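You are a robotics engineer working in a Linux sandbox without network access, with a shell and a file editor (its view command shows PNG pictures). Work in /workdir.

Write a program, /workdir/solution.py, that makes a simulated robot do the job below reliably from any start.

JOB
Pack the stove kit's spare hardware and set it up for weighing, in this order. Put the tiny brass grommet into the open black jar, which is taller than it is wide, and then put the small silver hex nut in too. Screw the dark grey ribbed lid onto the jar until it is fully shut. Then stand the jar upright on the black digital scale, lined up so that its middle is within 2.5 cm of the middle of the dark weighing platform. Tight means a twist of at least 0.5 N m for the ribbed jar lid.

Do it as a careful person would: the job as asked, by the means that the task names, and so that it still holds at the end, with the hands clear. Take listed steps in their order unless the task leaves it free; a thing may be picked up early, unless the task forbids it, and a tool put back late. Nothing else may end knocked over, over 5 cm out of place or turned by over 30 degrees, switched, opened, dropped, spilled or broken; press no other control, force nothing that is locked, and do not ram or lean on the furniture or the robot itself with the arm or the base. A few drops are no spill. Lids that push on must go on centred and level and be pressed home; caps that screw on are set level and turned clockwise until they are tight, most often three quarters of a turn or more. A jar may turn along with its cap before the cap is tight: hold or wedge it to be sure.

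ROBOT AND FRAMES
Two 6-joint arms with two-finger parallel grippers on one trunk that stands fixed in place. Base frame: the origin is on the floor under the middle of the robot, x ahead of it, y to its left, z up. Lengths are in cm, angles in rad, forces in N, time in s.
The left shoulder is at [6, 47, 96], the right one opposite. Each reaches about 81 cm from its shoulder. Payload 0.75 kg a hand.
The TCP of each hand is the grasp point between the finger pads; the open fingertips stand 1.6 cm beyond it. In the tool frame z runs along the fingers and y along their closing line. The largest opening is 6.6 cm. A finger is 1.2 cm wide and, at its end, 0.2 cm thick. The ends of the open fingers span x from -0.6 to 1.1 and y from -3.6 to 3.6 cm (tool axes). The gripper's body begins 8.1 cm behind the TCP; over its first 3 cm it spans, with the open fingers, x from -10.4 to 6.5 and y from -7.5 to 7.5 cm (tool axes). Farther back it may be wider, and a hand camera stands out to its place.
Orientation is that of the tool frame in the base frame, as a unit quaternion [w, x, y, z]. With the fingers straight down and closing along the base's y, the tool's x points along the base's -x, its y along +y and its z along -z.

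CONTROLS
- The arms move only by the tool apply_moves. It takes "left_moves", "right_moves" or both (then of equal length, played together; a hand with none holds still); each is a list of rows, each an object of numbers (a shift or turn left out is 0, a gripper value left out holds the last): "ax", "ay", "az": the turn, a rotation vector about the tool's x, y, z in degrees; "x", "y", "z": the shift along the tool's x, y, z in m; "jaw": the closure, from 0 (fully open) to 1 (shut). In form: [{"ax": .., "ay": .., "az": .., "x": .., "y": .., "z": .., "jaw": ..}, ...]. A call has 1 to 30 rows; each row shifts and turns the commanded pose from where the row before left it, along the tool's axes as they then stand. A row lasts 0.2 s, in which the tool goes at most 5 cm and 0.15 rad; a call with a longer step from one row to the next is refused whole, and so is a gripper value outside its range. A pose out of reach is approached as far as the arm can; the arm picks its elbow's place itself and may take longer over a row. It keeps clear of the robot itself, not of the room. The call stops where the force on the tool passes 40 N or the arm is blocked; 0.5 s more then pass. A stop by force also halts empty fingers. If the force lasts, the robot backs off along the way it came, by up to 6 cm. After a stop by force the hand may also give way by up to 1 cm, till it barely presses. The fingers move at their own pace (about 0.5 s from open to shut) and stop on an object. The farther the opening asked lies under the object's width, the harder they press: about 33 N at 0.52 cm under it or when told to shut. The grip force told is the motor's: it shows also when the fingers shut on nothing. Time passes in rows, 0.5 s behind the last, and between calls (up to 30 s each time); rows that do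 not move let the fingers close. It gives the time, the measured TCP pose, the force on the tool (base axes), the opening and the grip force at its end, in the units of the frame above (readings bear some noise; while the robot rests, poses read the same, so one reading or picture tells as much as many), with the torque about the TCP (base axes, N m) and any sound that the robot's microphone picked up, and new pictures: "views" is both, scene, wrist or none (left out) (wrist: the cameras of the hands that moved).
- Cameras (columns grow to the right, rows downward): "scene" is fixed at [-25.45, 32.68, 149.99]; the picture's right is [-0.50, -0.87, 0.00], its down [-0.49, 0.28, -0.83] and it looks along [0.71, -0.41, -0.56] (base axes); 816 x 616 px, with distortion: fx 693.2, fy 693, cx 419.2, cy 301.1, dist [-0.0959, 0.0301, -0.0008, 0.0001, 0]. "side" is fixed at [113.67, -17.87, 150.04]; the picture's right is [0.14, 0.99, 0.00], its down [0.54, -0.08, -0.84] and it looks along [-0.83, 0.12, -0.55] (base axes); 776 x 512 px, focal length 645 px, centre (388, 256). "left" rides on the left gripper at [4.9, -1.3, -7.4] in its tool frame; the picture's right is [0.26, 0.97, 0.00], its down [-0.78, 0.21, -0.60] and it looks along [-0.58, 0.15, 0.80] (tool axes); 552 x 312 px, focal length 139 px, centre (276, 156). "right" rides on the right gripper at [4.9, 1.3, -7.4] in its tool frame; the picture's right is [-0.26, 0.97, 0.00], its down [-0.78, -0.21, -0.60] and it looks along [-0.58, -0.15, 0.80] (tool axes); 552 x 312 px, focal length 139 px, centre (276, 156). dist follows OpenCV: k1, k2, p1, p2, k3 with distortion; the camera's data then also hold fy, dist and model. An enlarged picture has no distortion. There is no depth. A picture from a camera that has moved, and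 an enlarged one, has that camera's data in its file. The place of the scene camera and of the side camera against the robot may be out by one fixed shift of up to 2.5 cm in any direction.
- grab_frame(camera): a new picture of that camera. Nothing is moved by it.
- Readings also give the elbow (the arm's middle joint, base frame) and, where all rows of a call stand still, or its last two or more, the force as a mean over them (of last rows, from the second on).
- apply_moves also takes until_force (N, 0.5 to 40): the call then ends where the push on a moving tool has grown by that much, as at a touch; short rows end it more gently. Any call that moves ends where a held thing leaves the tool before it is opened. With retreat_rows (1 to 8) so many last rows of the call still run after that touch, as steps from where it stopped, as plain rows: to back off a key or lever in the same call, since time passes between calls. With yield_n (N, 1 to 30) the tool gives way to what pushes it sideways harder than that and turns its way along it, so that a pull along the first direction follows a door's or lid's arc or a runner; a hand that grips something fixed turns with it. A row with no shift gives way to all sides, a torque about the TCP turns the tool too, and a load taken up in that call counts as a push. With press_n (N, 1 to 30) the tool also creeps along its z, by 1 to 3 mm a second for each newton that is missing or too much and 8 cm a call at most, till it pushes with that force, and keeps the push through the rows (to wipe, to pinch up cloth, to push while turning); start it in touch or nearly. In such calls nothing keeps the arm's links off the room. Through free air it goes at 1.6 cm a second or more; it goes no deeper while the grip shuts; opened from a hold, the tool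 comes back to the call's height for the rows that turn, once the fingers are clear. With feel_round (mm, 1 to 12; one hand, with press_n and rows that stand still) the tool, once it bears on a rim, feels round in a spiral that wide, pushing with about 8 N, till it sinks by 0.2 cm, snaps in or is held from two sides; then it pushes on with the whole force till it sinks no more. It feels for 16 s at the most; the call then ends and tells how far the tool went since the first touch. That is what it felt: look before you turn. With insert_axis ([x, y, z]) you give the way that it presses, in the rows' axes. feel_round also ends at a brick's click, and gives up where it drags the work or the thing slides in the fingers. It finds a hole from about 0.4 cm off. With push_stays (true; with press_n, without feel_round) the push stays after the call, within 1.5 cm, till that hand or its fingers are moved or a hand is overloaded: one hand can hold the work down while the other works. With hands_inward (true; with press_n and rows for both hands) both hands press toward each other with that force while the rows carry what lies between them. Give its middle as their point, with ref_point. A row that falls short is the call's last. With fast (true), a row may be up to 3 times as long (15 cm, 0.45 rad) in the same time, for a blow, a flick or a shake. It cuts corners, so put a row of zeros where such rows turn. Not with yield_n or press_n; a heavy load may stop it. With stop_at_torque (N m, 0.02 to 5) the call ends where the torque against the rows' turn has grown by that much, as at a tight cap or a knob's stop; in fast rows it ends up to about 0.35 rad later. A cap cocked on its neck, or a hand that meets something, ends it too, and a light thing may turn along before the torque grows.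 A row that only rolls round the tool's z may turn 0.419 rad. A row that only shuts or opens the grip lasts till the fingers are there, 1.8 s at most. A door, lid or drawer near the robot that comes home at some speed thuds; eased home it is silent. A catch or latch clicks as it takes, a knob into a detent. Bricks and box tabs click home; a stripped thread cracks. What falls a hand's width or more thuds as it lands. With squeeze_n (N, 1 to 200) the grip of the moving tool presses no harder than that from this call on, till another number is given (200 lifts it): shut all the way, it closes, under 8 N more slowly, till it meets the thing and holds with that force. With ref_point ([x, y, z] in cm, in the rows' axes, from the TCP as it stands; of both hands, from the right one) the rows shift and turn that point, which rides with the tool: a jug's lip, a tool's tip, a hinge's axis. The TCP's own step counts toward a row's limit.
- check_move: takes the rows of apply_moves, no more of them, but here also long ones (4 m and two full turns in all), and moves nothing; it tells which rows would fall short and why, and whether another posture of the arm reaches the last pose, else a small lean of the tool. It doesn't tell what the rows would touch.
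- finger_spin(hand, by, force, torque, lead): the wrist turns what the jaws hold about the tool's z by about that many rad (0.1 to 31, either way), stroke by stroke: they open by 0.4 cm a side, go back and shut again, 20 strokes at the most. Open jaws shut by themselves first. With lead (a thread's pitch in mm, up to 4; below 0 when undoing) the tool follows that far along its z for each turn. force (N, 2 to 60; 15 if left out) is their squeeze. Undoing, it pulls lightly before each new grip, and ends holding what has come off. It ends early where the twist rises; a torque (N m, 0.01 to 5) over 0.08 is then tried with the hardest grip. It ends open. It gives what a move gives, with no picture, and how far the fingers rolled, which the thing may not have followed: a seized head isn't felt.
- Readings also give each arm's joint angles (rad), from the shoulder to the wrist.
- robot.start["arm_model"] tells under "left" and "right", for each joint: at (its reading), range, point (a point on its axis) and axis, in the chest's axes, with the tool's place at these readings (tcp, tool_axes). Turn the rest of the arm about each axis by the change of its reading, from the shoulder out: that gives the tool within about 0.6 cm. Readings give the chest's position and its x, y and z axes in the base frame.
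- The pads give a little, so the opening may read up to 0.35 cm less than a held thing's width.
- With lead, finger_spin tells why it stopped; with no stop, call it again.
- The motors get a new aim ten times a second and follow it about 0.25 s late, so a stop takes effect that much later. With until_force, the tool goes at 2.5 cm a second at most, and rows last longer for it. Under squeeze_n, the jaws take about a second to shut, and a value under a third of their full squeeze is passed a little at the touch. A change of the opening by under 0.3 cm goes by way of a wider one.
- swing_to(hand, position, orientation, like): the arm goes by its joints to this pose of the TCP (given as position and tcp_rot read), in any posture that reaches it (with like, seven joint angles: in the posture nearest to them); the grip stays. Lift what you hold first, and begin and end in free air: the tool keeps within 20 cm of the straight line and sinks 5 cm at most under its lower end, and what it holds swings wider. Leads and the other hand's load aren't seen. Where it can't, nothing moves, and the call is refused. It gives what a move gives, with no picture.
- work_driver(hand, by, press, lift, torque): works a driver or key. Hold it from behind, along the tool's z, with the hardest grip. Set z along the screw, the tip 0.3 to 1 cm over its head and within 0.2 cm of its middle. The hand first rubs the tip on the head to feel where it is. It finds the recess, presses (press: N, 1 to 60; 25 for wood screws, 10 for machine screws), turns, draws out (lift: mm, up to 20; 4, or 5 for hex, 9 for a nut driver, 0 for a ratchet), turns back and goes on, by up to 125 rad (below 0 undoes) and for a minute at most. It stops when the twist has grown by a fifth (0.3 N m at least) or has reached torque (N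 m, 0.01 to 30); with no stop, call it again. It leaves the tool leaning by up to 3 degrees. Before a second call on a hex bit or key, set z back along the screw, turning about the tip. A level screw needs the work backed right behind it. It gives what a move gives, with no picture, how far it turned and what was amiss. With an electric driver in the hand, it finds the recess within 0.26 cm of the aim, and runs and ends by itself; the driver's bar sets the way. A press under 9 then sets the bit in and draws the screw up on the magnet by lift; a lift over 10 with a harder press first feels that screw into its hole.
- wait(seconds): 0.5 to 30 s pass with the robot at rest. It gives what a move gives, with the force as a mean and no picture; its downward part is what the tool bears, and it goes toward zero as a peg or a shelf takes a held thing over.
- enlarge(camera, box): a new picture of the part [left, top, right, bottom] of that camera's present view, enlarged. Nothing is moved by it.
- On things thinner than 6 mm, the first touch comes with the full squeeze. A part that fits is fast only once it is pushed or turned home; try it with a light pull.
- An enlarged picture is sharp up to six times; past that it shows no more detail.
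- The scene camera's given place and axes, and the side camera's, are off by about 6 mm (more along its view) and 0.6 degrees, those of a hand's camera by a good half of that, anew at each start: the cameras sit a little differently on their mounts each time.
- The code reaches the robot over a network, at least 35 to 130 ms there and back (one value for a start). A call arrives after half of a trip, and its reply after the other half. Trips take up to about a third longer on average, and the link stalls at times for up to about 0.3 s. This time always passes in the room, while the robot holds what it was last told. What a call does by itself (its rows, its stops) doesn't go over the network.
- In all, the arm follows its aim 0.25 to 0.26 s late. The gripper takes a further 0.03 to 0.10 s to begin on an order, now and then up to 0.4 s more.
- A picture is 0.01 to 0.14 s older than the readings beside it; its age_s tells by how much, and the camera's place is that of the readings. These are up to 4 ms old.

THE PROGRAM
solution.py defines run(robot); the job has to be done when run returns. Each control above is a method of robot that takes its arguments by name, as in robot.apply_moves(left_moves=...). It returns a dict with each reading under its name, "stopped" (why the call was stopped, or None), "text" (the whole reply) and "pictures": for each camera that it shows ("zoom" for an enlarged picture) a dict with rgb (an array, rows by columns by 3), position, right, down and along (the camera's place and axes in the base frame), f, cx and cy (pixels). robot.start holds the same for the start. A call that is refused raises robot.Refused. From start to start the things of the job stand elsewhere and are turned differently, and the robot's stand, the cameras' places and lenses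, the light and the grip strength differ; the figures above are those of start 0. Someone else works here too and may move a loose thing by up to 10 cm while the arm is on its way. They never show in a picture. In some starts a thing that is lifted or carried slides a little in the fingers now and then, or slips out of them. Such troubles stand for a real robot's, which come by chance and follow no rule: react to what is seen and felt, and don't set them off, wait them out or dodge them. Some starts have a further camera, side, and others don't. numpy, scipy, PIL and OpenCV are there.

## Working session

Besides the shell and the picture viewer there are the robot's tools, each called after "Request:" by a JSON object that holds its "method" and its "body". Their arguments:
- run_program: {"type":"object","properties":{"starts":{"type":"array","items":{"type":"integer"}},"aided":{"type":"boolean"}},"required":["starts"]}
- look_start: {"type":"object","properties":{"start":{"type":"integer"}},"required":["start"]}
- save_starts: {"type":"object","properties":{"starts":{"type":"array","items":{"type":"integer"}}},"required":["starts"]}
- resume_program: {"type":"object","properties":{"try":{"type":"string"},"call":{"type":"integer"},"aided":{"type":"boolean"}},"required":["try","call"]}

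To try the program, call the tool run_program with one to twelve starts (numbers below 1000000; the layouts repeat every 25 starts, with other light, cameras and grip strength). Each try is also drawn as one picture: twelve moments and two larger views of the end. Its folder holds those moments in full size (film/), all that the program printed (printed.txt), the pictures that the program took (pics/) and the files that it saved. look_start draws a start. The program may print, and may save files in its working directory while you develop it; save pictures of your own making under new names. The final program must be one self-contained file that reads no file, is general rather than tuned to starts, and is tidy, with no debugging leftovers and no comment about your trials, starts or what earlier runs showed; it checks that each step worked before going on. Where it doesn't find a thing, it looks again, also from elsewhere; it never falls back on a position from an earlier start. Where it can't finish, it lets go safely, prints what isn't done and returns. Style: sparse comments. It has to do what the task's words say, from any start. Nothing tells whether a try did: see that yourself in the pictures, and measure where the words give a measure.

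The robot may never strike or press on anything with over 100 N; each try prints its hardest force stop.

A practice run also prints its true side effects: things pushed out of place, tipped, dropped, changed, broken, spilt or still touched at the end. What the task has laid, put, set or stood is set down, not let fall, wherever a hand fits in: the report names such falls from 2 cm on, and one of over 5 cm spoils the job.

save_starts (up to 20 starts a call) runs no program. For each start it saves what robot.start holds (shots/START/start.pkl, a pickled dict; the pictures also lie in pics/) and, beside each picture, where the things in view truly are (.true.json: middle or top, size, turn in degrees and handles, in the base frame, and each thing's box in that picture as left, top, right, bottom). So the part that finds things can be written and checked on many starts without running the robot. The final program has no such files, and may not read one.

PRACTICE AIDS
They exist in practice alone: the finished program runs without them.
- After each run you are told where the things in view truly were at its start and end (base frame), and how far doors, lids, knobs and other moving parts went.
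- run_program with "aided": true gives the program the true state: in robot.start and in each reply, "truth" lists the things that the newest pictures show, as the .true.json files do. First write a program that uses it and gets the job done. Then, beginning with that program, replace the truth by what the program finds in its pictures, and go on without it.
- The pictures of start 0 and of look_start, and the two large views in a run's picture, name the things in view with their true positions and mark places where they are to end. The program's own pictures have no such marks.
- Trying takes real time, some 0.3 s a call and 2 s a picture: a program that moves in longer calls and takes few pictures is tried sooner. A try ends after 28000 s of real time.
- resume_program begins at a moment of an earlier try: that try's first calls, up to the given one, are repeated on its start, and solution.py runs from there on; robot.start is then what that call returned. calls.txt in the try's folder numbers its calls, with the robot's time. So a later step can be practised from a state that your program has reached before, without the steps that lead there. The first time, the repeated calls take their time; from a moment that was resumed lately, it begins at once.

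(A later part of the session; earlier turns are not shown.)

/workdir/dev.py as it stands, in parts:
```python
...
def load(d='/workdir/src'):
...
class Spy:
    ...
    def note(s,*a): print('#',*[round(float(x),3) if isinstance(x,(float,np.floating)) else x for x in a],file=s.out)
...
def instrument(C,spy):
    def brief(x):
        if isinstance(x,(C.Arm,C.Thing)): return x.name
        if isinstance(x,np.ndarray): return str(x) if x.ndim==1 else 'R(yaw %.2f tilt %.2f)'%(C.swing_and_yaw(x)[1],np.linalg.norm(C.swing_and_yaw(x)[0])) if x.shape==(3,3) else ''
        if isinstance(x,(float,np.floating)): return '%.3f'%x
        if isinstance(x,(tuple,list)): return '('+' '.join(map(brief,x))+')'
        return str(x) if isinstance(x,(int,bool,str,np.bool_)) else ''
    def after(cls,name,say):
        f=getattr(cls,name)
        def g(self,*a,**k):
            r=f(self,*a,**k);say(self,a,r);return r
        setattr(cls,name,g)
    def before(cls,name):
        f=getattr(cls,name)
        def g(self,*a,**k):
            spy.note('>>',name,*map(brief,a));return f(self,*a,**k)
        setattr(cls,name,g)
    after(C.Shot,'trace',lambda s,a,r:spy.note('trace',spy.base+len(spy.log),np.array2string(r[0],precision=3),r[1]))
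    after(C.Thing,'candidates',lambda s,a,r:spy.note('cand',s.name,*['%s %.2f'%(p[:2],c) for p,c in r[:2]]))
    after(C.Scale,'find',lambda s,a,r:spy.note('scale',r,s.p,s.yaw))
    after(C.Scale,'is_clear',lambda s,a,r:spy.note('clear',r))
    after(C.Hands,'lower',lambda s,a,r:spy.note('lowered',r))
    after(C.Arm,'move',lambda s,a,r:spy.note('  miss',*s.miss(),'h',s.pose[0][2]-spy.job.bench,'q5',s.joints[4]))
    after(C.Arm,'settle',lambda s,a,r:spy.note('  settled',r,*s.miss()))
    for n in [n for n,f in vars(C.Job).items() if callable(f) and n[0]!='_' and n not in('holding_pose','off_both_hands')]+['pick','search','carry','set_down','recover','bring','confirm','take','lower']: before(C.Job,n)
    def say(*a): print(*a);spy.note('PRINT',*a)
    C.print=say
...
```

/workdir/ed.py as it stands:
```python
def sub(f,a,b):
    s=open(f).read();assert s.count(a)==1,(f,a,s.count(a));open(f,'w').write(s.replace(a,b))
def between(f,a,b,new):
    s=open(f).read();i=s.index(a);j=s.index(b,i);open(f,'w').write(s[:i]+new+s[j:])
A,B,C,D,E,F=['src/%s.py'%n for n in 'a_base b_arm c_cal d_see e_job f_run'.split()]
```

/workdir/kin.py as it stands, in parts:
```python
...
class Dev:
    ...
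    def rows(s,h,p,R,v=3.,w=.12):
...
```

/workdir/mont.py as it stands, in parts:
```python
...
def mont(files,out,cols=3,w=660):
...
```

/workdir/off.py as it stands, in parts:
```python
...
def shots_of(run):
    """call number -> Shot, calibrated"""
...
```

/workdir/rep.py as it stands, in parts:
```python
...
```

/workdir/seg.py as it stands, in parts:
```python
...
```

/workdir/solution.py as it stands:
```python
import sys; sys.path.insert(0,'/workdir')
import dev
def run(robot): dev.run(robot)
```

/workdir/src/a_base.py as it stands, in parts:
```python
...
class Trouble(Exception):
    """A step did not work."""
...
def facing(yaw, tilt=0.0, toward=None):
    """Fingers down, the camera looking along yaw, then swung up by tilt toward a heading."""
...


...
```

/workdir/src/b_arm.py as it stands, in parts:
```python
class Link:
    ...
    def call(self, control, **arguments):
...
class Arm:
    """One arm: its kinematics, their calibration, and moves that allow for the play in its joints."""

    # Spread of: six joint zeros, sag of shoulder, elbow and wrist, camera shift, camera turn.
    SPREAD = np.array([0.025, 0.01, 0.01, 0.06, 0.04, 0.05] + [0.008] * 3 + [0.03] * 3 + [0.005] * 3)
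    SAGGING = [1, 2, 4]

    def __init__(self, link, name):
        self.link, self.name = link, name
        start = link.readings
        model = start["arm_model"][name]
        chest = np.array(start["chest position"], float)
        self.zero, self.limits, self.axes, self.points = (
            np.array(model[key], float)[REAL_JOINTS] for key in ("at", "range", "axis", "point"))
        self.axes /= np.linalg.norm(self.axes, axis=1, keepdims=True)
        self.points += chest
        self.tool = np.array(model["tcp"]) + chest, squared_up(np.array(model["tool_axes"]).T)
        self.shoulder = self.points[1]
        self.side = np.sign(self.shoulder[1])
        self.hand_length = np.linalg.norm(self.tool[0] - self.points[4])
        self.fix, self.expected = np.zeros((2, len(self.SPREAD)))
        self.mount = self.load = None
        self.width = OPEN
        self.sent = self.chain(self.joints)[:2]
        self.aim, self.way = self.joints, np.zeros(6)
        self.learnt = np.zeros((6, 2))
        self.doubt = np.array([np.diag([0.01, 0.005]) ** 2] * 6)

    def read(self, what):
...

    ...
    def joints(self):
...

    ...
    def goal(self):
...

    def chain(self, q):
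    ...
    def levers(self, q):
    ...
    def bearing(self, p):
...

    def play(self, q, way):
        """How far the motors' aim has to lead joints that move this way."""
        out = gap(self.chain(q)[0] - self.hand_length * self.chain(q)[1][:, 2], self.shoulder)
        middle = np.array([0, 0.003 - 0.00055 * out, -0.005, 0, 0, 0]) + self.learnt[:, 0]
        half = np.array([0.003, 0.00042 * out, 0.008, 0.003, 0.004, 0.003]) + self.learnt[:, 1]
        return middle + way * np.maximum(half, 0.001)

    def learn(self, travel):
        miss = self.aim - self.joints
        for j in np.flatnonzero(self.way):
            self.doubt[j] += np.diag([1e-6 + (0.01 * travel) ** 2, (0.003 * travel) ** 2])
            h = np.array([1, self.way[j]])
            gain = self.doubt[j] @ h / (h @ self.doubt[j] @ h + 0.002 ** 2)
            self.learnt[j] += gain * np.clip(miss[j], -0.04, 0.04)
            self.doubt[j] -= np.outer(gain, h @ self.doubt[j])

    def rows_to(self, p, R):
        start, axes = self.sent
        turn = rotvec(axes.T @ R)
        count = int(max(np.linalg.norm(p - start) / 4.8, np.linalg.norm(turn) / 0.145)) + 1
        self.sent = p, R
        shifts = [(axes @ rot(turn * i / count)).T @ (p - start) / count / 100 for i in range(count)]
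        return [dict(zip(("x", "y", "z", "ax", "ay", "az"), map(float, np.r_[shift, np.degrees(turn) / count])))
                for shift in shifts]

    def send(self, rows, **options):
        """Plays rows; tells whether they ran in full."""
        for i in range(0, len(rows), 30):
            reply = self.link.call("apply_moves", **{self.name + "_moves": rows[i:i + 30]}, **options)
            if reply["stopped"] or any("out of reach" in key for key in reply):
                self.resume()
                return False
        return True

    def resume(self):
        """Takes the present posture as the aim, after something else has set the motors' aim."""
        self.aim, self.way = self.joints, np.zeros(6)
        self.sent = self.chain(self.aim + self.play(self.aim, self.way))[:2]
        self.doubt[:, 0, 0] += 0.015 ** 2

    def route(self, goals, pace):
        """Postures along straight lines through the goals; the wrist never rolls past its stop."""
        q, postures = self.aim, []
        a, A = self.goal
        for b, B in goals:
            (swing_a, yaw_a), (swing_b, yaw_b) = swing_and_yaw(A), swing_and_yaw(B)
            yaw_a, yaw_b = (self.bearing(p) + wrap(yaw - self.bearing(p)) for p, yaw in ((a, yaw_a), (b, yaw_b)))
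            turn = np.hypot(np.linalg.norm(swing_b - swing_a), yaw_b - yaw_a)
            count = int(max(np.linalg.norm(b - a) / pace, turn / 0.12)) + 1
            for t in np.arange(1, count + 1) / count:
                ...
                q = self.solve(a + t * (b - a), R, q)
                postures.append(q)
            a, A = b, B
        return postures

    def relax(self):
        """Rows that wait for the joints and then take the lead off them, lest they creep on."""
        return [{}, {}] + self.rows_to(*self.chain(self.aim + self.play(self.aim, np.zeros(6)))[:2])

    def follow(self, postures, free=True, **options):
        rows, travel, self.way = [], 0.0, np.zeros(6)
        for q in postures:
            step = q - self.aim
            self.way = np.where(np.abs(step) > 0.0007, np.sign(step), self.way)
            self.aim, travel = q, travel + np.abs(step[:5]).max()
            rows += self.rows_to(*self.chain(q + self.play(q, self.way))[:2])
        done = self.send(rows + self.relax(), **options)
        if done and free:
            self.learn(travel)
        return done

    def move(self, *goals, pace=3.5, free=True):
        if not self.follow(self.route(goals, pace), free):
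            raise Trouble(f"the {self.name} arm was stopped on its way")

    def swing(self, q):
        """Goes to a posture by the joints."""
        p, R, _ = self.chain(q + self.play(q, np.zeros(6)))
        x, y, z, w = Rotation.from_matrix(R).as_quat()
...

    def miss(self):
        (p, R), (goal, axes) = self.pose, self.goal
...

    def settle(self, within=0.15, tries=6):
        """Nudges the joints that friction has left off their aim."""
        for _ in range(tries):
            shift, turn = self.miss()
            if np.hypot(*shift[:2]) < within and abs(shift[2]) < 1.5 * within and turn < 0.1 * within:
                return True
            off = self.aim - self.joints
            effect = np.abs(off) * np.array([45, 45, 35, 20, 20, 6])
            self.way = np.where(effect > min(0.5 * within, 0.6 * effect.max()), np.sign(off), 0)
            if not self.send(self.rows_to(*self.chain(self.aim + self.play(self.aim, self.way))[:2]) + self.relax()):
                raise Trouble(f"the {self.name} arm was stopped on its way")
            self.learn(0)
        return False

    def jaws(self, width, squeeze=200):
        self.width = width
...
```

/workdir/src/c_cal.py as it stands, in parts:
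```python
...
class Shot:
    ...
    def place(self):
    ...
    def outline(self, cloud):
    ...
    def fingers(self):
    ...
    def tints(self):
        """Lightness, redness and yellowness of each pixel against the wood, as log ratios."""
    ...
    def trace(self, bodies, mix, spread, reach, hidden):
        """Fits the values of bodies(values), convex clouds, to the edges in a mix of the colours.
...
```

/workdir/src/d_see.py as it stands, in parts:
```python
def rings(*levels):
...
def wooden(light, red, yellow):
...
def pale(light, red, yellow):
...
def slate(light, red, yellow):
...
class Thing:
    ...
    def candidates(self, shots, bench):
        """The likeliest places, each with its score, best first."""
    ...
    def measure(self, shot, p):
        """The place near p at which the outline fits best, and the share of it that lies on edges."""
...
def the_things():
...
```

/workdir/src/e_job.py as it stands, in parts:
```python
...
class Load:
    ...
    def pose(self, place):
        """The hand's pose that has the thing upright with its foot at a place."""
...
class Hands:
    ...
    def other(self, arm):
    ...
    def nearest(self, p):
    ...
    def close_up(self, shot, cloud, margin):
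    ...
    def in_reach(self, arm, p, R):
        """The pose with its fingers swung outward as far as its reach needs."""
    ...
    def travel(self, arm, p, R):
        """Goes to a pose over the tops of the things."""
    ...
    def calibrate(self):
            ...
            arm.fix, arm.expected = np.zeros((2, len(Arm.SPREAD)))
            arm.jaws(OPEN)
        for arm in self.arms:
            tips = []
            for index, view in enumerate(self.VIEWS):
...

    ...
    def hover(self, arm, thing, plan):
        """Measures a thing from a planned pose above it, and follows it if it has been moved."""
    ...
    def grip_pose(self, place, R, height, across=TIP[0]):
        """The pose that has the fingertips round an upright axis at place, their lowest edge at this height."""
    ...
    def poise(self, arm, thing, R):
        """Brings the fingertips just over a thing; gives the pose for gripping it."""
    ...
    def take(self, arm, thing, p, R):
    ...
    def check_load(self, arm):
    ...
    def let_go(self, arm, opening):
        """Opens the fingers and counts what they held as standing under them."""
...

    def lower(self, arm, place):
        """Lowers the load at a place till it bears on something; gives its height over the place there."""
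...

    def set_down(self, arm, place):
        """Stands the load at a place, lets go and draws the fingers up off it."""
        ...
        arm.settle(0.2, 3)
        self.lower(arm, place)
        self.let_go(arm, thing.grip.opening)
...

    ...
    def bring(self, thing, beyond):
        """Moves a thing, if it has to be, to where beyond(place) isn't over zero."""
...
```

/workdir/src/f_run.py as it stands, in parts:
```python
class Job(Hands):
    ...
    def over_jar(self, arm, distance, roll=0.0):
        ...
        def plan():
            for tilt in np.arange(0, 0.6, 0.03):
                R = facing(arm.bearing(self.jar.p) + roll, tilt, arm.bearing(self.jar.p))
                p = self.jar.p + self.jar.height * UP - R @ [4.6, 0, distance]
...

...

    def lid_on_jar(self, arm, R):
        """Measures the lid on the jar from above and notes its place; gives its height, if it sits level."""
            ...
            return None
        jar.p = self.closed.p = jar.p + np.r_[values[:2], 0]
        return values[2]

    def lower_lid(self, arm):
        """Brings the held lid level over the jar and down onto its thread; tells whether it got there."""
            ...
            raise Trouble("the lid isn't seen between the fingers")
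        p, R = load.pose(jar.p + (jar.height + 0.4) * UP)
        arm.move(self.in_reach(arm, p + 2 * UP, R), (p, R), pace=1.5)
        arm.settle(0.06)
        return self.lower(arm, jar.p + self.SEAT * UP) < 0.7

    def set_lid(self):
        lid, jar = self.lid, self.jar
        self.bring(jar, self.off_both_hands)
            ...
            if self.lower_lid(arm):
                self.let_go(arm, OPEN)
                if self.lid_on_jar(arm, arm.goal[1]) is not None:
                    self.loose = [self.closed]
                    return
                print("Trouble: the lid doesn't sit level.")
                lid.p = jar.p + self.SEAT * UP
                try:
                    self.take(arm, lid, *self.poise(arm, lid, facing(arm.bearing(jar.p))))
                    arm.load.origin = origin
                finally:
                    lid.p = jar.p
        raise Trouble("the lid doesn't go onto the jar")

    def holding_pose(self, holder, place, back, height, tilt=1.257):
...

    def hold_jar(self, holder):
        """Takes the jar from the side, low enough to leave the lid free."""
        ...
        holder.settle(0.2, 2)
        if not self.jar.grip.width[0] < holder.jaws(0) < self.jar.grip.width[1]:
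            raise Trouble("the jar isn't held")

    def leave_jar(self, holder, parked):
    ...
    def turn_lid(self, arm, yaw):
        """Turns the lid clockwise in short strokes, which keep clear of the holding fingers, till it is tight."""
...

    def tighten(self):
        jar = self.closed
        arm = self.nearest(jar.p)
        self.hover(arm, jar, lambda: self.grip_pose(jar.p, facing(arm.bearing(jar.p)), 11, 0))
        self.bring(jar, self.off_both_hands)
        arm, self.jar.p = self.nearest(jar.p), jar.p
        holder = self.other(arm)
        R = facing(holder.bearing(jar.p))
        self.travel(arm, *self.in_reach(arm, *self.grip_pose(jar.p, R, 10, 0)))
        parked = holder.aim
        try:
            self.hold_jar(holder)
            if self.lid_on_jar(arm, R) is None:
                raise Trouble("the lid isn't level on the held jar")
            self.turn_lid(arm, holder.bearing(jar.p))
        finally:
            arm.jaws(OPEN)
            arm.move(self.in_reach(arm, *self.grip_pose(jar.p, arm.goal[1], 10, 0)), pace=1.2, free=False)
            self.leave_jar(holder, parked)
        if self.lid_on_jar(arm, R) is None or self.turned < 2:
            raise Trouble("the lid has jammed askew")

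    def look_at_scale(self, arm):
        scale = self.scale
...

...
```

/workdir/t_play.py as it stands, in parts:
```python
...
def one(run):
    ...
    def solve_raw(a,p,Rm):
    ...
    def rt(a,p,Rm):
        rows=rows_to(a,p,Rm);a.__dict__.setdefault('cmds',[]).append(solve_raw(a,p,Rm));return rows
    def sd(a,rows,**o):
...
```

```bash
cd /workdir && cat > t_l2.py <<'E'
from off import *
from mont import mont
job,S=shots_of('017_start15');s=S[176];ims=[]
p=np.array([40.95,-11.05,job.bench]);top=p+8.1*UP;face=rings((2.78,0))
for reach,spread in ((.8,[.5,.5,.3,.15,.15]),(1.2,[.5,.5,.3,.15,.15])):
    v,share=s.trace(lambda v:[top+v[:3]+face@rot([v[3],v[4],0]).T],(1,0,-1),spread,reach,s.fingers());print(v,share)
cl=the_things()[4];print(cl.candidates([S[175]],job.bench)[0],cl.measure(s,p))
im=np.clip((s.rgb/255)**.65*255,0,255).astype(np.uint8)[...,::-1].copy()
cv2.polylines(im,[s.outline(top+v[:3]+face@rot([v[3],v[4],0]).T).astype(np.int32)],True,(0,255,0),1)
m=cv2.cvtColor(np.clip(s.rgb.astype(np.float32)@np.float32([3,0,-3])+80,0,255).astype(np.uint8),cv2.COLOR_GRAY2BGR)
mont([im,m],'v/a.png',2,552)
E
python3 t_l2.py; for r in 016_start5 017_start9; do n=$(grep -B12 -m1 "lowered [01].[07][47]" runs/$r/out.txt | grep -m1 "^[0-9]" | awk '{print $1}'); python3 seg.py $r $((n-8)) $((n+6)) | cut -c1-120; done
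```

```text
[-0.16 -0.57  0.45  0.05 -0.72] 0.359018474817276
[-0.55 -0.7   0.84 -0.12 -0.73] 0.3870255649089813
(array([ 41.6 , -11.4 ,  85.71]), 0.7947769372359567) (array([ 41.51, -11.41,  85.71]), 0.8494403958320618)
121l w5.5 miss [ 0.05 -0.1 0.25] 0.006 h 3.195 q5 1.457
# >> lower_lid left
# >> over_jar left 6 0.000
122l w5.5 miss [ 0.03 -0.2 0.15] 0.007 h 12.845 q5 1.471
123l w5.5 miss [ 0.05 -0.02 0.21] 0.001 h 13.394 q5 1.606
124 truth ( jar [39.1 15.5 89.8] 169.0 0) ( lid [42.4 12.4 98.2] -84.0 3)
# cand jar [39.2 15.2] 0.87 [52.2 11.2] 0.16
# trace 125 [0.051 0.087] 0.973
126 truth ( jar [39.1 15.5 89.8] 169.0 0) ( lid [42.4 12.4 98.2] -84.0 3)
# trace 127 [-0.018  0.003  0.109 -0.004] 0.857
128l w5.5 miss [0. 0.06 0.25] 0.005 h 9.939 q5 1.318
129l w5.5
130l w5.5
131l w5.5
132l w5.5
133l w5.5
134l w5.5 settled False [ 0.11 -0.03 -0.11] 0.003
# >> lower left [39.25 15.29 92.15]
135l w5.5 miss [-0.05 0.13 -0.76] 0.016 h 9.65 q5 1.283
124r w5.43 miss [-0.11 -0.03 0.02] 0.006 h 13.967 q5 1.641
125 truth ( jar [33.1 -2.9 89.8] 35.0 0) ( lid [36.3 -1.9 98.7] -73.0 5)
# cand jar [33.2 -3. ] 0.85 [49.8 -7.6] 0.27
# trace 126 [ 0.159  0.288 -0.092] 0.902
127r w5.43 miss [-0.01 0.17 0.02] 0.004 h 14.202 q5 1.566
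128 truth ( jar [33.1 -2.9 89.8] 35.0 0) ( lid [35.1 0.1 99.0] -71.0 9)
# cand jar [33.2 -2.8] 0.86 [23.8  5.2] 0.28
# trace 129 [ 0.173  0.01  -0.154] 0.992
130 truth ( jar [33.1 -2.9 89.8] 35.0 0) ( lid [35.1 0.1 99.0] -71.0 9)
# trace 131 [-0.034  0.009  0.033 -0.018] 0.871
132r w5.43 miss [ 0.04 0.01 -0.13] 0.008 h 10.421 q5 1.585
133r w5.43
134r w5.43
135r w5.43 settled True [0.01 0.03 0.09] 0.005
# >> lower right [33.37 -2.79 92.72]
136r w5.43 miss [-0.15 -0.14 -0.62] 0.014 h 9.619 q5 1.555
137r w5.43 miss [-0.11 -0.16 -0.77] 0.014 h 9.469 q5 1.55
# lowered 0.775
# >> lower_lid right
# >> over_jar right 6 -0.006
138r w5.43 miss [-0.07 -0.01 -0.28] 0.007 h 13.283 q5 1.688
```

View /workdir/v/a.png

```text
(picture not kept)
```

```bash
cd /workdir && python3 - <<'E'
from ed import *
between(B,'    def play(self','    def rows_to','''    def play(self, q, way):
        """How far the motors' aim has to lead joints that move this way."""
        upper, lower, _ = -self.levers(q)
        middle = np.array([0, 0.017 - 0.021 * upper, -0.005 * lower, 0, 0, 0]) + self.learnt[:, 0]
        half = np.array([0.002, 0.009 + 0.0063 * upper, 0.0065 * lower, 0.002, 0.003, 0.002]) + self.learnt[:, 1]
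        return middle + way * np.maximum(half, 0.001)

    def learn(self):
        """Refines the play for the present posture by how far the joints have missed their aim."""
        miss = np.clip(self.aim - self.joints, -0.015, 0.015)
        for j in np.flatnonzero(self.way):
            self.doubt[j] += 0.1 * self.DOUBT
            h = np.array([1, self.way[j]])
            gain = self.doubt[j] @ h / (h @ self.doubt[j] @ h + 0.002 ** 2)
            self.learnt[j] += gain * miss[j]
            self.doubt[j] -= np.outer(gain, h @ self.doubt[j])

    def forget(self, travel):
        kept = np.exp(-travel / 0.7)
        self.learnt *= kept
        self.doubt = self.DOUBT + kept ** 2 * (self.doubt - self.DOUBT)

''')
sub(B,'''    SAGGING = [1, 2, 4]
''','''    SAGGING = [1, 2, 4]
    DOUBT = np.diag([0.005, 0.002]) ** 2
''')
sub(B,'np.array([np.diag([0.01, 0.005]) ** 2] * 6)','np.array([self.DOUBT] * 6)')
between(B,'    def resume(self','    def route','''    def aim_at(self, q):
        """Sets the motors' aim outright; tells whether the joints got there."""
        p, R, _ = self.chain(q + self.play(q, 0))
        x, y, z, w = Rotation.from_matrix(R).as_quat()
        reply = self.link.call("swing_to", hand=self.name, position=p.tolist(), orientation=[w, x, y, z],
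                               like=np.insert(q, 2, 0).tolist())
        self.sent, self.aim, self.way = (p, R), q, np.zeros(6)
        return not reply["stopped"] and np.abs(self.joints - q).max() < 0.3

    def resume(self):
        """Takes the present posture as the aim, after something else has set the motors' aim."""
        self.aim, self.sent = self.joints, self.chain(self.joints)[:2]
        self.aim_at(self.aim)

''')
sub(B,'''        """Postures along straight lines through the goals; the wrist never rolls past its stop."""''','''        """Postures along straight lines, with a pause at each goal; the wrist never rolls past its stop."""''')
sub(B,'''                postures.append(q)
''','''                postures.append(q)
            postures += [q, q]
''')
between(B,'    def relax(self','    def miss','''    def relax(self):
        """Rows that take the lead off the joints, lest they creep on."""
        return self.rows_to(*self.chain(self.aim + self.play(self.aim, 0))[:2])

    def move(self, *goals, pace=3.5, free=True):
        rows, self.way = [], np.zeros(6)
        for q in self.route(goals, pace):
            step, self.aim = q - self.aim, q
            self.way = np.where(np.abs(step) > 0.0007, np.sign(step), self.way)
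            self.forget(np.abs(step[:5]).max())
            rows += self.rows_to(*self.chain(q + self.play(q, self.way))[:2])
        self.send(rows + self.relax())
        if free:
            self.learn()

    def swing(self, q):
        """Goes to a posture by the joints."""
        self.forget(np.inf)
        if not self.aim_at(q):
            self.resume()
            raise Trouble(f"the {self.name} arm didn't get to its posture")

''')
between(B,'    def send(self','    def aim_at','''    def send(self, rows, **options):
        for i in range(0, len(rows), 30):
            reply = self.link.call("apply_moves", **{self.name + "_moves": rows[i:i + 30]}, **options)
            if reply["stopped"] or any("out of reach" in key for key in reply):
                self.resume()
                raise Trouble(f"the {self.name} arm was stopped ({reply['stopped'] or 'out of reach'})")

''')
between(B,'    def settle(self','    def jaws','''    def settle(self, within=0.15, tries=6):
        """Nudges the joints that friction has left off their aim."""
        for _ in range(tries):
            shift, turn = self.miss()
            if np.hypot(*shift[:2]) < within and abs(shift[2]) < within + 0.1 and turn < 0.005 + 0.06 * within:
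                return
            off = self.aim - self.joints
            effect = np.abs(off) * np.array([45, 25, 35, 20, 20, 6])
            self.way = np.where(effect > min(0.5 * within, 0.6 * effect.max()), np.sign(off), 0)
            lead = self.rows_to(*self.chain(self.aim + self.play(self.aim, self.way))[:2])
            self.send(lead + [{}, {}] + self.relax())
            self.learn()

''')
sub(E,'''            arm.jaws(OPEN)
        for arm in self.arms:
            tips''','''            arm.resume()
            arm.jaws(OPEN)
        for arm in self.arms:
            tips''')
between(E,'    def lower(self','    def set_down','''    def lower(self, arm, place, start):
        """Lowers the load at a place till it bears on something; gives its height over the place there."""
        least = 0.3
        for height in np.arange(start, -1.3, -0.3):
            arm.move(arm.load.pose(place + height * UP), pace=0.5, free=False)
            self.check_load(arm)
            lag = -arm.miss()[0][2]
            if lag > least + 0.3:
                return height + lag
            least = min(least, lag)
        raise Trouble(f"the {arm.load.thing.name} doesn't come to rest")

''')
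sub(E,'self.lower(arm, place)','self.lower(arm, place, 0.4)')
between(F,'    def lid_on_jar(self','    def lower_lid','''    def lid_is_level(self, arm, yaw):
        """Measures the lid on the jar from above, with bare bench behind it, and notes its place."""
        jar, R = self.closed, facing(np.sign(yaw) * np.pi / 2)
        arm.move(*(self.in_reach(arm, *self.grip_pose(jar.p, axes, 10.3, 0)) for axes in (arm.goal[1], R)), pace=1.5)
        shot = self.close_up(self.shot(arm), jar.cloud + jar.p, 1.5)
        p, share = jar.measure(shot, jar.p)
        if share > 0.5:
            jar.p = p
        top, face = jar.p + jar.height * UP, rings((2.78, 0))
        values, share = shot.trace(lambda v: [top + v[:3] + face @ rot([v[3], v[4], 0]).T], (1, 0, -1),
                                   [0.5, 0.5, 0.3, 0.15, 0.15], 0.4, shot.fingers())
        if share < 0.6 or np.hypot(*values[3:]) > 0.08:
            return False
        jar.p = jar.p + np.r_[values[:2], 0]
        return True

''')
sub(F,'''        p, R = load.pose(jar.p + (jar.height + 0.4) * UP)
        arm.move(self.in_reach(arm, p + 2 * UP, R), (p, R), pace=1.5)
        arm.settle(0.06)
        return self.lower(arm, jar.p + self.SEAT * UP) < 0.7
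''','''        p, R = load.pose(jar.p + (jar.height + 0.4) * UP)
        arm.move(self.in_reach(arm, p + 3 * UP, R), self.in_reach(arm, p + UP, R), pace=1.5)
        arm.settle(0.2, 2)
        arm.move((p, R), pace=0.5)
        arm.settle(0.06)
        return self.lower(arm, jar.p + self.SEAT * UP, 1.0) < 0.6
''')
between(F,'                self.let_go(arm, OPEN)\n                if self.lid_on','        raise Trouble("the lid doesn\'t go onto','''                self.let_go(arm, OPEN)
                self.closed.p = jar.p
                if self.lid_is_level(arm, arm.bearing(jar.p)):
                    self.loose = [self.closed]
                    return
                print("Trouble: the lid doesn't sit level.")
                lid.p = self.closed.p + self.SEAT * UP
                try:
                    self.take(arm, lid, *self.poise(arm, lid, facing(arm.bearing(jar.p))))
                    arm.load.origin = origin
                finally:
                    lid.p = jar.p
''')
between(F,'    def tighten(self','    def look_at_scale','''    def tighten(self):
        jar = self.closed
        arm = self.nearest(jar.p)
        self.hover(arm, jar, lambda: self.grip_pose(jar.p, facing(arm.bearing(jar.p)), 11, 0))
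        self.bring(jar, self.off_both_hands)
        arm = self.nearest(jar.p)
        holder = self.other(arm)
        yaw = holder.bearing(jar.p)
        self.travel(arm, *self.in_reach(arm, *self.grip_pose(jar.p, facing(yaw), 10.3, 0)))
        parked = holder.aim
        try:
            self.hold_jar(holder)
            if not self.lid_is_level(arm, yaw):
                raise Trouble("the lid isn't level on the held jar")
            self.turn_lid(arm, yaw)
        finally:
            arm.jaws(OPEN)
            arm.move(self.in_reach(arm, *self.grip_pose(jar.p, arm.goal[1], 10.3, 0)), pace=1.2, free=False)
            self.leave_jar(holder, parked)
        if not self.lid_is_level(arm, yaw) or self.turned < 2:
            raise Trouble("the lid has jammed askew")

''')
s=open(F).read()
i=s.index('    def hold_jar');j=s.index('    def tighten')
s=s[:i]+s[i:j].replace('self.jar.p','self.closed.p').replace('self.jar.grip','self.closed.grip')+s[j:]
open(F,'w').write(s)
s=open('dev.py').read()
s=s.replace("spy.note('  settled',r,*s.miss())","spy.note('  settled',*s.miss())")
open('dev.py','w').write(s)
s=open('t_play.py').read()
s=s.replace("rows=rows_to(a,p,Rm);a.__dict__.setdefault('cmds',[]).append(solve_raw(a,p,Rm));return rows","rows=rows_to(a,p,Rm);c=a.__dict__.setdefault('cmds',[]);q=solve_raw(a,p,Rm)\n        if not c or np.abs(c[-1]-q).max()>1e-5: c.append(q)\n        return rows")
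open('t_play.py','w').write(s)
E
grep -n "follow\|lid_on_jar" src/*.py; python3 -c "import dev;dev.load()"; grep -o "'[^']*out of reach[^']*'" -r runs/0*/out.txt | head -3
```

```text
src/e_job.py:167:        """Measures a thing from a planned pose above it, and follows it if it has been moved."""
```

Request:
{"method": "run_program", "body": {"starts": [15,8,10,11], "aided": true}}

```text
start 15: the program ran to its end; ended at 626 s after 409 calls; force stops 0; side effects: none; picture: runs/018_start15/film.png
truly, at the start (base frame, cm): brass grommet middle [27.6, -11.9, 86.4], turned -42.0 degrees; black parts jar middle [41.7, -10.6, 89.8], turned -172.0 degrees; nut middle [25.3, -16.0, 86.4], turned -51.0 degrees; scale platform top [62.2, -16.0, 87.8], turned -90.0 degrees; lighter trigger middle [51.7, 54.0, 88.1], slid to -0.0 (shut 0.0, open 0.3); ribbed jar lid middle [43.0, -27.0, 86.8], turned -90.0 degrees; green long lighter middle [51.9, 51.3, 87.0], turned -86.0 degrees; stopwatch start button middle [61.7, 54.2, 87.8], slid to -0.0 (shut 0.0, open 0.2); stopwatch reset button middle [62.2, 56.5, 87.8], slid to -0.0 (shut 0.0, open 0.2); teaspoon middle [50.5, -45.0, 86.7], turned -87.0 degrees; square mesh trivet middle [59.5, 34.5, 86.1], turned -82.0 degrees; scale tare button middle [54.2, -20.3, 87.6], slid to -0.0 (shut 0.0, open 0.2); grey stopwatch middle [63.5, 55.0, 86.8], turned -102.0 degrees; aluminium pot lid middle [64.5, 45.5, 87.0], turned -90.0 degrees; enamel mug middle [60.0, -42.0, 90.0], turned -120.0 degrees; scale power button middle [54.2, -11.7, 87.6], slid to -0.0 (shut 0.0, open 0.2)
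truly, at the end (base frame, cm): brass grommet middle [42.1, -10.2, 86.8], turned -61.0 degrees; black parts jar middle [42.2, -9.6, 89.8], turned -176.0 degrees; nut middle [42.6, -9.3, 87.2], turned -80.0 degrees; scale platform top [62.2, -16.0, 87.8], turned -90.0 degrees; ribbed jar lid middle [42.2, -9.6, 93.1], turned 21.0 degrees; teaspoon middle [50.5, -45.0, 86.7], turned -87.0 degrees; lighter trigger middle [51.7, 54.0, 88.1], slid to -0.0 (shut 0.0, open 0.3); scale tare button middle [54.2, -20.3, 87.6], slid to -0.0 (shut 0.0, open 0.2); green long lighter middle [51.9, 51.3, 87.0], turned -86.0 degrees; enamel mug middle [60.0, -42.0, 90.0], turned -120.0 degrees; square mesh trivet middle [59.5, 34.5, 86.1], turned -82.0 degrees; scale power button middle [54.2, -11.7, 87.6], slid to -0.0 (shut 0.0, open 0.2); sponge middle [54.0, -61.5, 87.6]; white bottle cap middle [64.0, -29.5, 86.7], turned -90.0 degrees; black digital scale middle [60.0, -16.0, 86.9], turned -90.0 degrees
truly, parts that move: lighter trigger slides from 0 (shut) to 3 (open) mm: -0 at the start, -0 to -0 on the way, -0 at the end; stopwatch start button slides from 0 (shut) to 2 (open) mm: -0 at the start, -0 to -0 on the way, -0 at the end; stopwatch reset button slides from 0 (shut) to 2 (open) mm: -0 at the start, -0 to -0 on the way, -0 at the end; scale tare button slides from 0 (shut) to 2 (open) mm: -0 at the start, -0 to -0 on the way, -0 at the end; scale power button slides from 0 (shut) to 2 (open) mm: -0 at the start, -0 to -0 on the way, -0 at the end; thermometer power button slides from 0 (shut) to 2 (open) mm: -0 at the start, -0 to -0 on the way, -0 at the end; thermometer unit button slides from 0 (shut) to 2 (open) mm: -0 at the start, -0 to -0 on the way, -0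 at the end
Trouble: the platform isn't under the jar.
Trouble: the platform isn't under the jar.
Trouble: the platform isn't under the jar.
Trouble: the platform isn't under the jar.
Trouble: the platform isn't under the jar.
Trouble: the platform isn't under the jar.
Trouble: the platform isn't under the jar.
Trouble: the platform isn't under the jar.
Not done: standing the jar on the scale.

start 8: the program ran to its end; ended at 478 s after 306 calls; force stops 0; side effects: none; picture: runs/018_start8/film.png
truly, at the start (base frame, cm): brass grommet middle [36.5, 19.5, 86.4], turned -12.0 degrees; black parts jar middle [44.8, 18.8, 89.8], turned -88.0 degrees; nut middle [26.8, 10.7, 86.4], turned -4.0 degrees; scale platform top [62.2, 19.0, 87.8], turned -90.0 degrees; shallow black cup middle [52.8, 36.6, 87.1], turned -90.0 degrees; scale power button middle [54.2, 23.3, 87.6], slid to -0.0 (shut 0.0, open 0.2); ribbed jar lid middle [43.0, 8.0, 86.8], turned -90.0 degrees; aluminium pot middle [61.1, 36.3, 89.1], turned -90.0 degrees; scale tare button middle [54.2, 14.7, 87.6], slid to -0.0 (shut 0.0, open 0.2); aluminium heat sheet middle [59.4, 43.0, 86.1], turned -90.0 degrees; black digital scale middle [60.0, 19.0, 86.9], turned -90.0 degrees; sponge middle [54.0, -26.5, 87.6]; small mesh pot stand middle [63.9, 46.8, 88.0], turned -62.0 degrees
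truly, at the end (base frame, cm): brass grommet middle [61.1, 18.3, 88.6], turned 16.0 degrees; black parts jar middle [62.2, 19.2, 91.6], turned -78.0 degrees; nut middle [62.5, 19.3, 89.0], turned 125.0 degrees; scale platform top [62.2, 19.0, 87.8], turned -90.0 degrees; shallow black cup middle [52.8, 36.6, 87.1], turned -90.0 degrees; sponge middle [54.0, -26.5, 87.6]; scale power button middle [54.2, 23.3, 87.6], slid to -0.0 (shut 0.0, open 0.2); aluminium pot middle [61.1, 36.3, 89.1], turned -90.0 degrees; aluminium heat sheet middle [59.4, 43.0, 86.1], turned -90.0 degrees; teaspoon middle [50.5, -10.0, 86.7], turned -87.0 degrees; scale tare button middle [54.2, 14.7, 87.6], slid to -0.0 (shut 0.0, open 0.2); ribbed jar lid middle [62.2, 19.2, 94.9], turned 27.0 degrees; black digital scale middle [60.0, 19.0, 86.9], turned -90.0 degrees; small mesh pot stand middle [63.9, 46.8, 88.0], turned -62.0 degrees
truly, parts that move: scale power button slides from 0 (shut) to 2 (open) mm: -0 at the start, -0 to -0 on the way, -0 at the end; scale tare button slides from 0 (shut) to 2 (open) mm: -0 at the start, -0 to -0 on the way, -0 at the end; thermometer power button slides from 0 (shut) to 2 (open) mm: -0 at the start, -0 to -0 on the way, -0 at the end; thermometer unit button slides from 0 (shut) to 2 (open) mm: -0 at the start, -0 to -0 on the way, -0 at the end; kit bin lid turns from 0 (shut) to 110 (open) degrees: -0 at the start, -0 to -0 on the way, -0 at the end
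Trouble: the nut isn't under the hand.
The job is done.

start 10: the program ran to its end; ended at 391 s after 258 calls; force stops 0; side effects: none; picture: runs/018_start10/film.png
truly, at the start (base frame, cm): brass grommet middle [34.4, 38.5, 86.4], turned -94.0 degrees; black parts jar middle [42.7, 16.2, 89.8], turned 1.0 degrees; nut middle [36.3, 1.3, 86.4], turned -122.0 degrees; scale platform top [62.2, 19.0, 87.8], turned -90.0 degrees; shallow black cup middle [52.8, 36.6, 87.1], turned -90.0 degrees; scale power button middle [54.2, 23.3, 87.6], slid to -0.0 (shut 0.0, open 0.2); aluminium pot middle [61.1, 36.3, 89.1], turned -90.0 degrees; aluminium heat sheet middle [59.4, 43.0, 86.1], turned -90.0 degrees; ribbed jar lid middle [43.0, 8.0, 86.8], turned -90.0 degrees; scale tare button middle [54.2, 14.7, 87.6], slid to -0.0 (shut 0.0, open 0.2); sponge middle [54.0, -26.5, 87.6]; black digital scale middle [60.0, 19.0, 86.9], turned -90.0 degrees; small mesh pot stand middle [63.9, 46.8, 88.0], turned -62.0 degrees
truly, at the end (base frame, cm): brass grommet middle [62.7, 20.4, 88.6], turned 93.0 degrees; black parts jar middle [62.1, 19.4, 91.6], turned 9.0 degrees; nut middle [62.3, 18.1, 88.6], turned 76.0 degrees; scale platform top [62.2, 19.0, 87.8], turned -90.0 degrees; shallow black cup middle [52.8, 36.6, 87.1], turned -90.0 degrees; sponge middle [54.0, -26.5, 87.6]; scale power button middle [54.2, 23.3, 87.6], slid to -0.0 (shut 0.0, open 0.2); aluminium pot middle [61.1, 36.3, 89.1], turned -90.0 degrees; aluminium heat sheet middle [59.4, 43.0, 86.1], turned -90.0 degrees; scale tare button middle [54.2, 14.7, 87.6], slid to -0.0 (shut 0.0, open 0.2); ribbed jar lid middle [62.1, 19.4, 94.9], turned 23.0 degrees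; teaspoon middle [50.5, -10.0, 86.7], turned -87.0 degrees; black digital scale middle [60.0, 19.0, 86.9], turned -90.0 degrees; small mesh pot stand middle [63.9, 46.8, 88.0], turned -62.0 degrees
truly, parts that move: scale power button slides from 0 (shut) to 2 (open) mm: -0 at the start, -0 to -0 on the way, -0 at the end; scale tare button slides from 0 (shut) to 2 (open) mm: -0 at the start, -0 to -0 on the way, -0 at the end; thermometer power button slides from 0 (shut) to 2 (open) mm: -0 at the start, -0 to -0 on the way, -0 at the end; thermometer unit button slides from 0 (shut) to 2 (open) mm: -0 at the start, -0 to -0 on the way, -0 at the end; kit bin lid turns from 0 (shut) to 110 (open) degrees: -0 at the start, -0 to -0 on the way, -0 at the end
The job is done.

start 11: the program ran to its end; ended at 381 s after 241 calls; force stops 0; side effects: none; picture: runs/018_start11/film.png
truly, at the start (base frame, cm): brass grommet middle [41.0, 33.0, 86.4], turned 9.0 degrees; black parts jar middle [31.1, 13.1, 89.8], turned -85.0 degrees; nut middle [25.7, 8.1, 86.4], turned -4.0 degrees; scale platform top [62.2, 19.0, 87.8], turned -90.0 degrees; shallow black cup middle [52.8, 36.6, 87.1], turned -90.0 degrees; scale power button middle [54.2, 23.3, 87.6], slid to -0.0 (shut 0.0, open 0.2); ribbed jar lid middle [43.0, 8.0, 86.8], turned -90.0 degrees; aluminium pot middle [61.1, 36.3, 89.1], turned -90.0 degrees; scale tare button middle [54.2, 14.7, 87.6], slid to -0.0 (shut 0.0, open 0.2); aluminium heat sheet middle [59.4, 43.0, 86.1], turned -90.0 degrees; black digital scale middle [60.0, 19.0, 86.9], turned -90.0 degrees; small mesh pot stand middle [63.9, 46.8, 88.0], turned -62.0 degrees; sponge middle [54.0, -26.5,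 87.6]; thermometer probe middle [75.6, 32.2, 98.1], turned -90.0 degrees
truly, at the end (base frame, cm): brass grommet middle [62.2, 19.2, 88.6], turned -5.0 degrees; black parts jar middle [62.1, 19.4, 91.6], turned -70.0 degrees; nut middle [61.5, 20.3, 89.0], turned -146.0 degrees; scale platform top [62.2, 19.0, 87.8], turned -90.0 degrees; shallow black cup middle [52.8, 36.6, 87.1], turned -90.0 degrees; sponge middle [54.0, -26.5, 87.6]; scale power button middle [54.2, 23.3, 87.6], slid to -0.0 (shut 0.0, open 0.2); teaspoon middle [50.5, -10.0, 86.7], turned -87.0 degrees; aluminium heat sheet middle [59.4, 43.0, 86.1], turned -90.0 degrees; aluminium pot middle [61.1, 36.3, 89.1], turned -90.0 degrees; scale tare button middle [54.2, 14.7, 87.6], slid to -0.0 (shut 0.0, open 0.2); ribbed jar lid middle [62.1, 19.4, 94.9], turned 18.0 degrees; black digital scale middle [60.0, 19.0, 86.9], turned -90.0 degrees
truly, parts that move: scale power button slides from 0 (shut) to 2 (open) mm: -0 at the start, -0 to -0 on the way, -0 at the end; scale tare button slides from 0 (shut) to 2 (open) mm: -0 at the start, -0 to -0 on the way, -0 at the end; thermometer power button slides from 0 (shut) to 2 (open) mm: -0 at the start, -0 to -0 on the way, -0 at the end; thermometer unit button slides from 0 (shut) to 2 (open) mm: -0 at the start, -0 to -0 on the way, -0 at the end; kit bin lid turns from 0 (shut) to 110 (open) degrees: -0 at the start, -0 to -0 on the way, -0 at the end
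The job is done.
```

```bash
cd /workdir && python3 rep.py '018*' | cut -c1-200 | grep -v "job is done\|>> search" | awk '!s[$2$3$4$5$6]++'; grep -B3 -m1 "clear False" runs/018_start15/out.txt | cut -c1-200; grep "# scale" runs/018_start15/out.txt | head -3; head -4 runs/018_start15/out.txt | cut -c1-160; for r in runs/018*; do echo $r $(grep "lowered" $r/out.txt | awk '{print $3}' | head -4 | tr '\n' ' '); done; n=$(grep -B1 -m1 "clear False" runs/018_start15/out.txt | head -1 | awk '{print $1}'); cat > t_clear.py <<E
from off import *
from mont import mont
job,S=shots_of('018_start15');s=S[$n]
t=s.tints()
im=np.clip((s.rgb/255)**.65*255,0,255).astype(np.uint8)[...,::-1].copy()
m=(np.dstack([slate(*t),pale(*t),wooden(*t)])*255).astype(np.uint8)
mont([im,m],'v/a.png',2,700)
E
python3 t_clear.py
```

```text
== runs/018_start10 ['# real 680.354']
   twist 30 [-0.02, 0.12, 0.35, 0.7, 0.94] shares 174:0.65 238:0.66 242:0.69 255:0.74
== runs/018_start11 ['# real 655.896']
   twist 30 [0.04, 0.24, 0.55, 0.66, 0.88] shares 157:0.62 213:0.75 220:0.67 225:0.73 238:0.64
== runs/018_start15 ['# real 1109.071']
   227 # PRINT Trouble: the platform isn't under the jar.
   409 # PRINT Not done: standing the jar on the scale.
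   twist 29 [0.1, 0.13, 0.17, 0.5, 0.87] shares 146:0.79 152:0.58 218:0.78 222:0.69 242:0.78 246:0.67 265:0.73 269:0.65 289:0.75 293:0.66 313:0.75 317:0.68 338:0.74 344:0.65 364:0.74 368:0.64 388:0.73
== runs/018_start8 ['# real 822.629']
   87 # PRINT Trouble: the nut isn't under the hand.
   twist 30 [0.07, 0.19, 0.55, 0.78, 1.08] shares 57:0.77 88:0.00 115:0.80 131:0.79 136:0.73 218:0.63 278:0.76 285:0.72 290:0.72 303:0.72
226 341.0 apply r 17  [61.6, -15.84, 95.21] F [2.1, 1.3, -1.0] M -0.04 w 5.37 30.6
#   miss [ 0.    0.08 -0.22] 0.003 h 9.12 q5 1.115
227 truth ('mmet', [62.0, -16.4, 89.8], -73.0, 1) (' jar', [62.2, -16.0, 92.9], 171.0, 1) ('nut', [62.6, -15.6, 90.3], -92.0, 35) (' lid', [62.2, -15.9, 96.2], 8.0, 1)
# clear False
# scale True [ 61.6 -16.6  87.5] -0.002
# scale True [ 61.8 -16.8  87.5] -0.032
# scale True [ 61.8 -16.8  87.5] -0.032
# >> survey
1 1.1 swing l 0  [39.7, 46.95, 111.83] F [0.8, 0.1, 2.3] M -0.03 w 6.59 0.0
2 2.1 apply l 2  [39.7, 46.95, 111.83] F [0.1, 0.5, 2.5] M 0.01 w 6.59 0.1
3 2.9 swing r 0  [31.98, -32.31, 112.34] F [-2.9, -1.6, -1.4] M 0.0 w 6.59 0.0
runs/018_start10 0.01 -0.071 0.007
runs/018_start11 0.078 -0.299
runs/018_start15 0.364 -0.013 0.015 -0.033
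runs/018_start8 -0.056 1.032 -0.07 0.043
```

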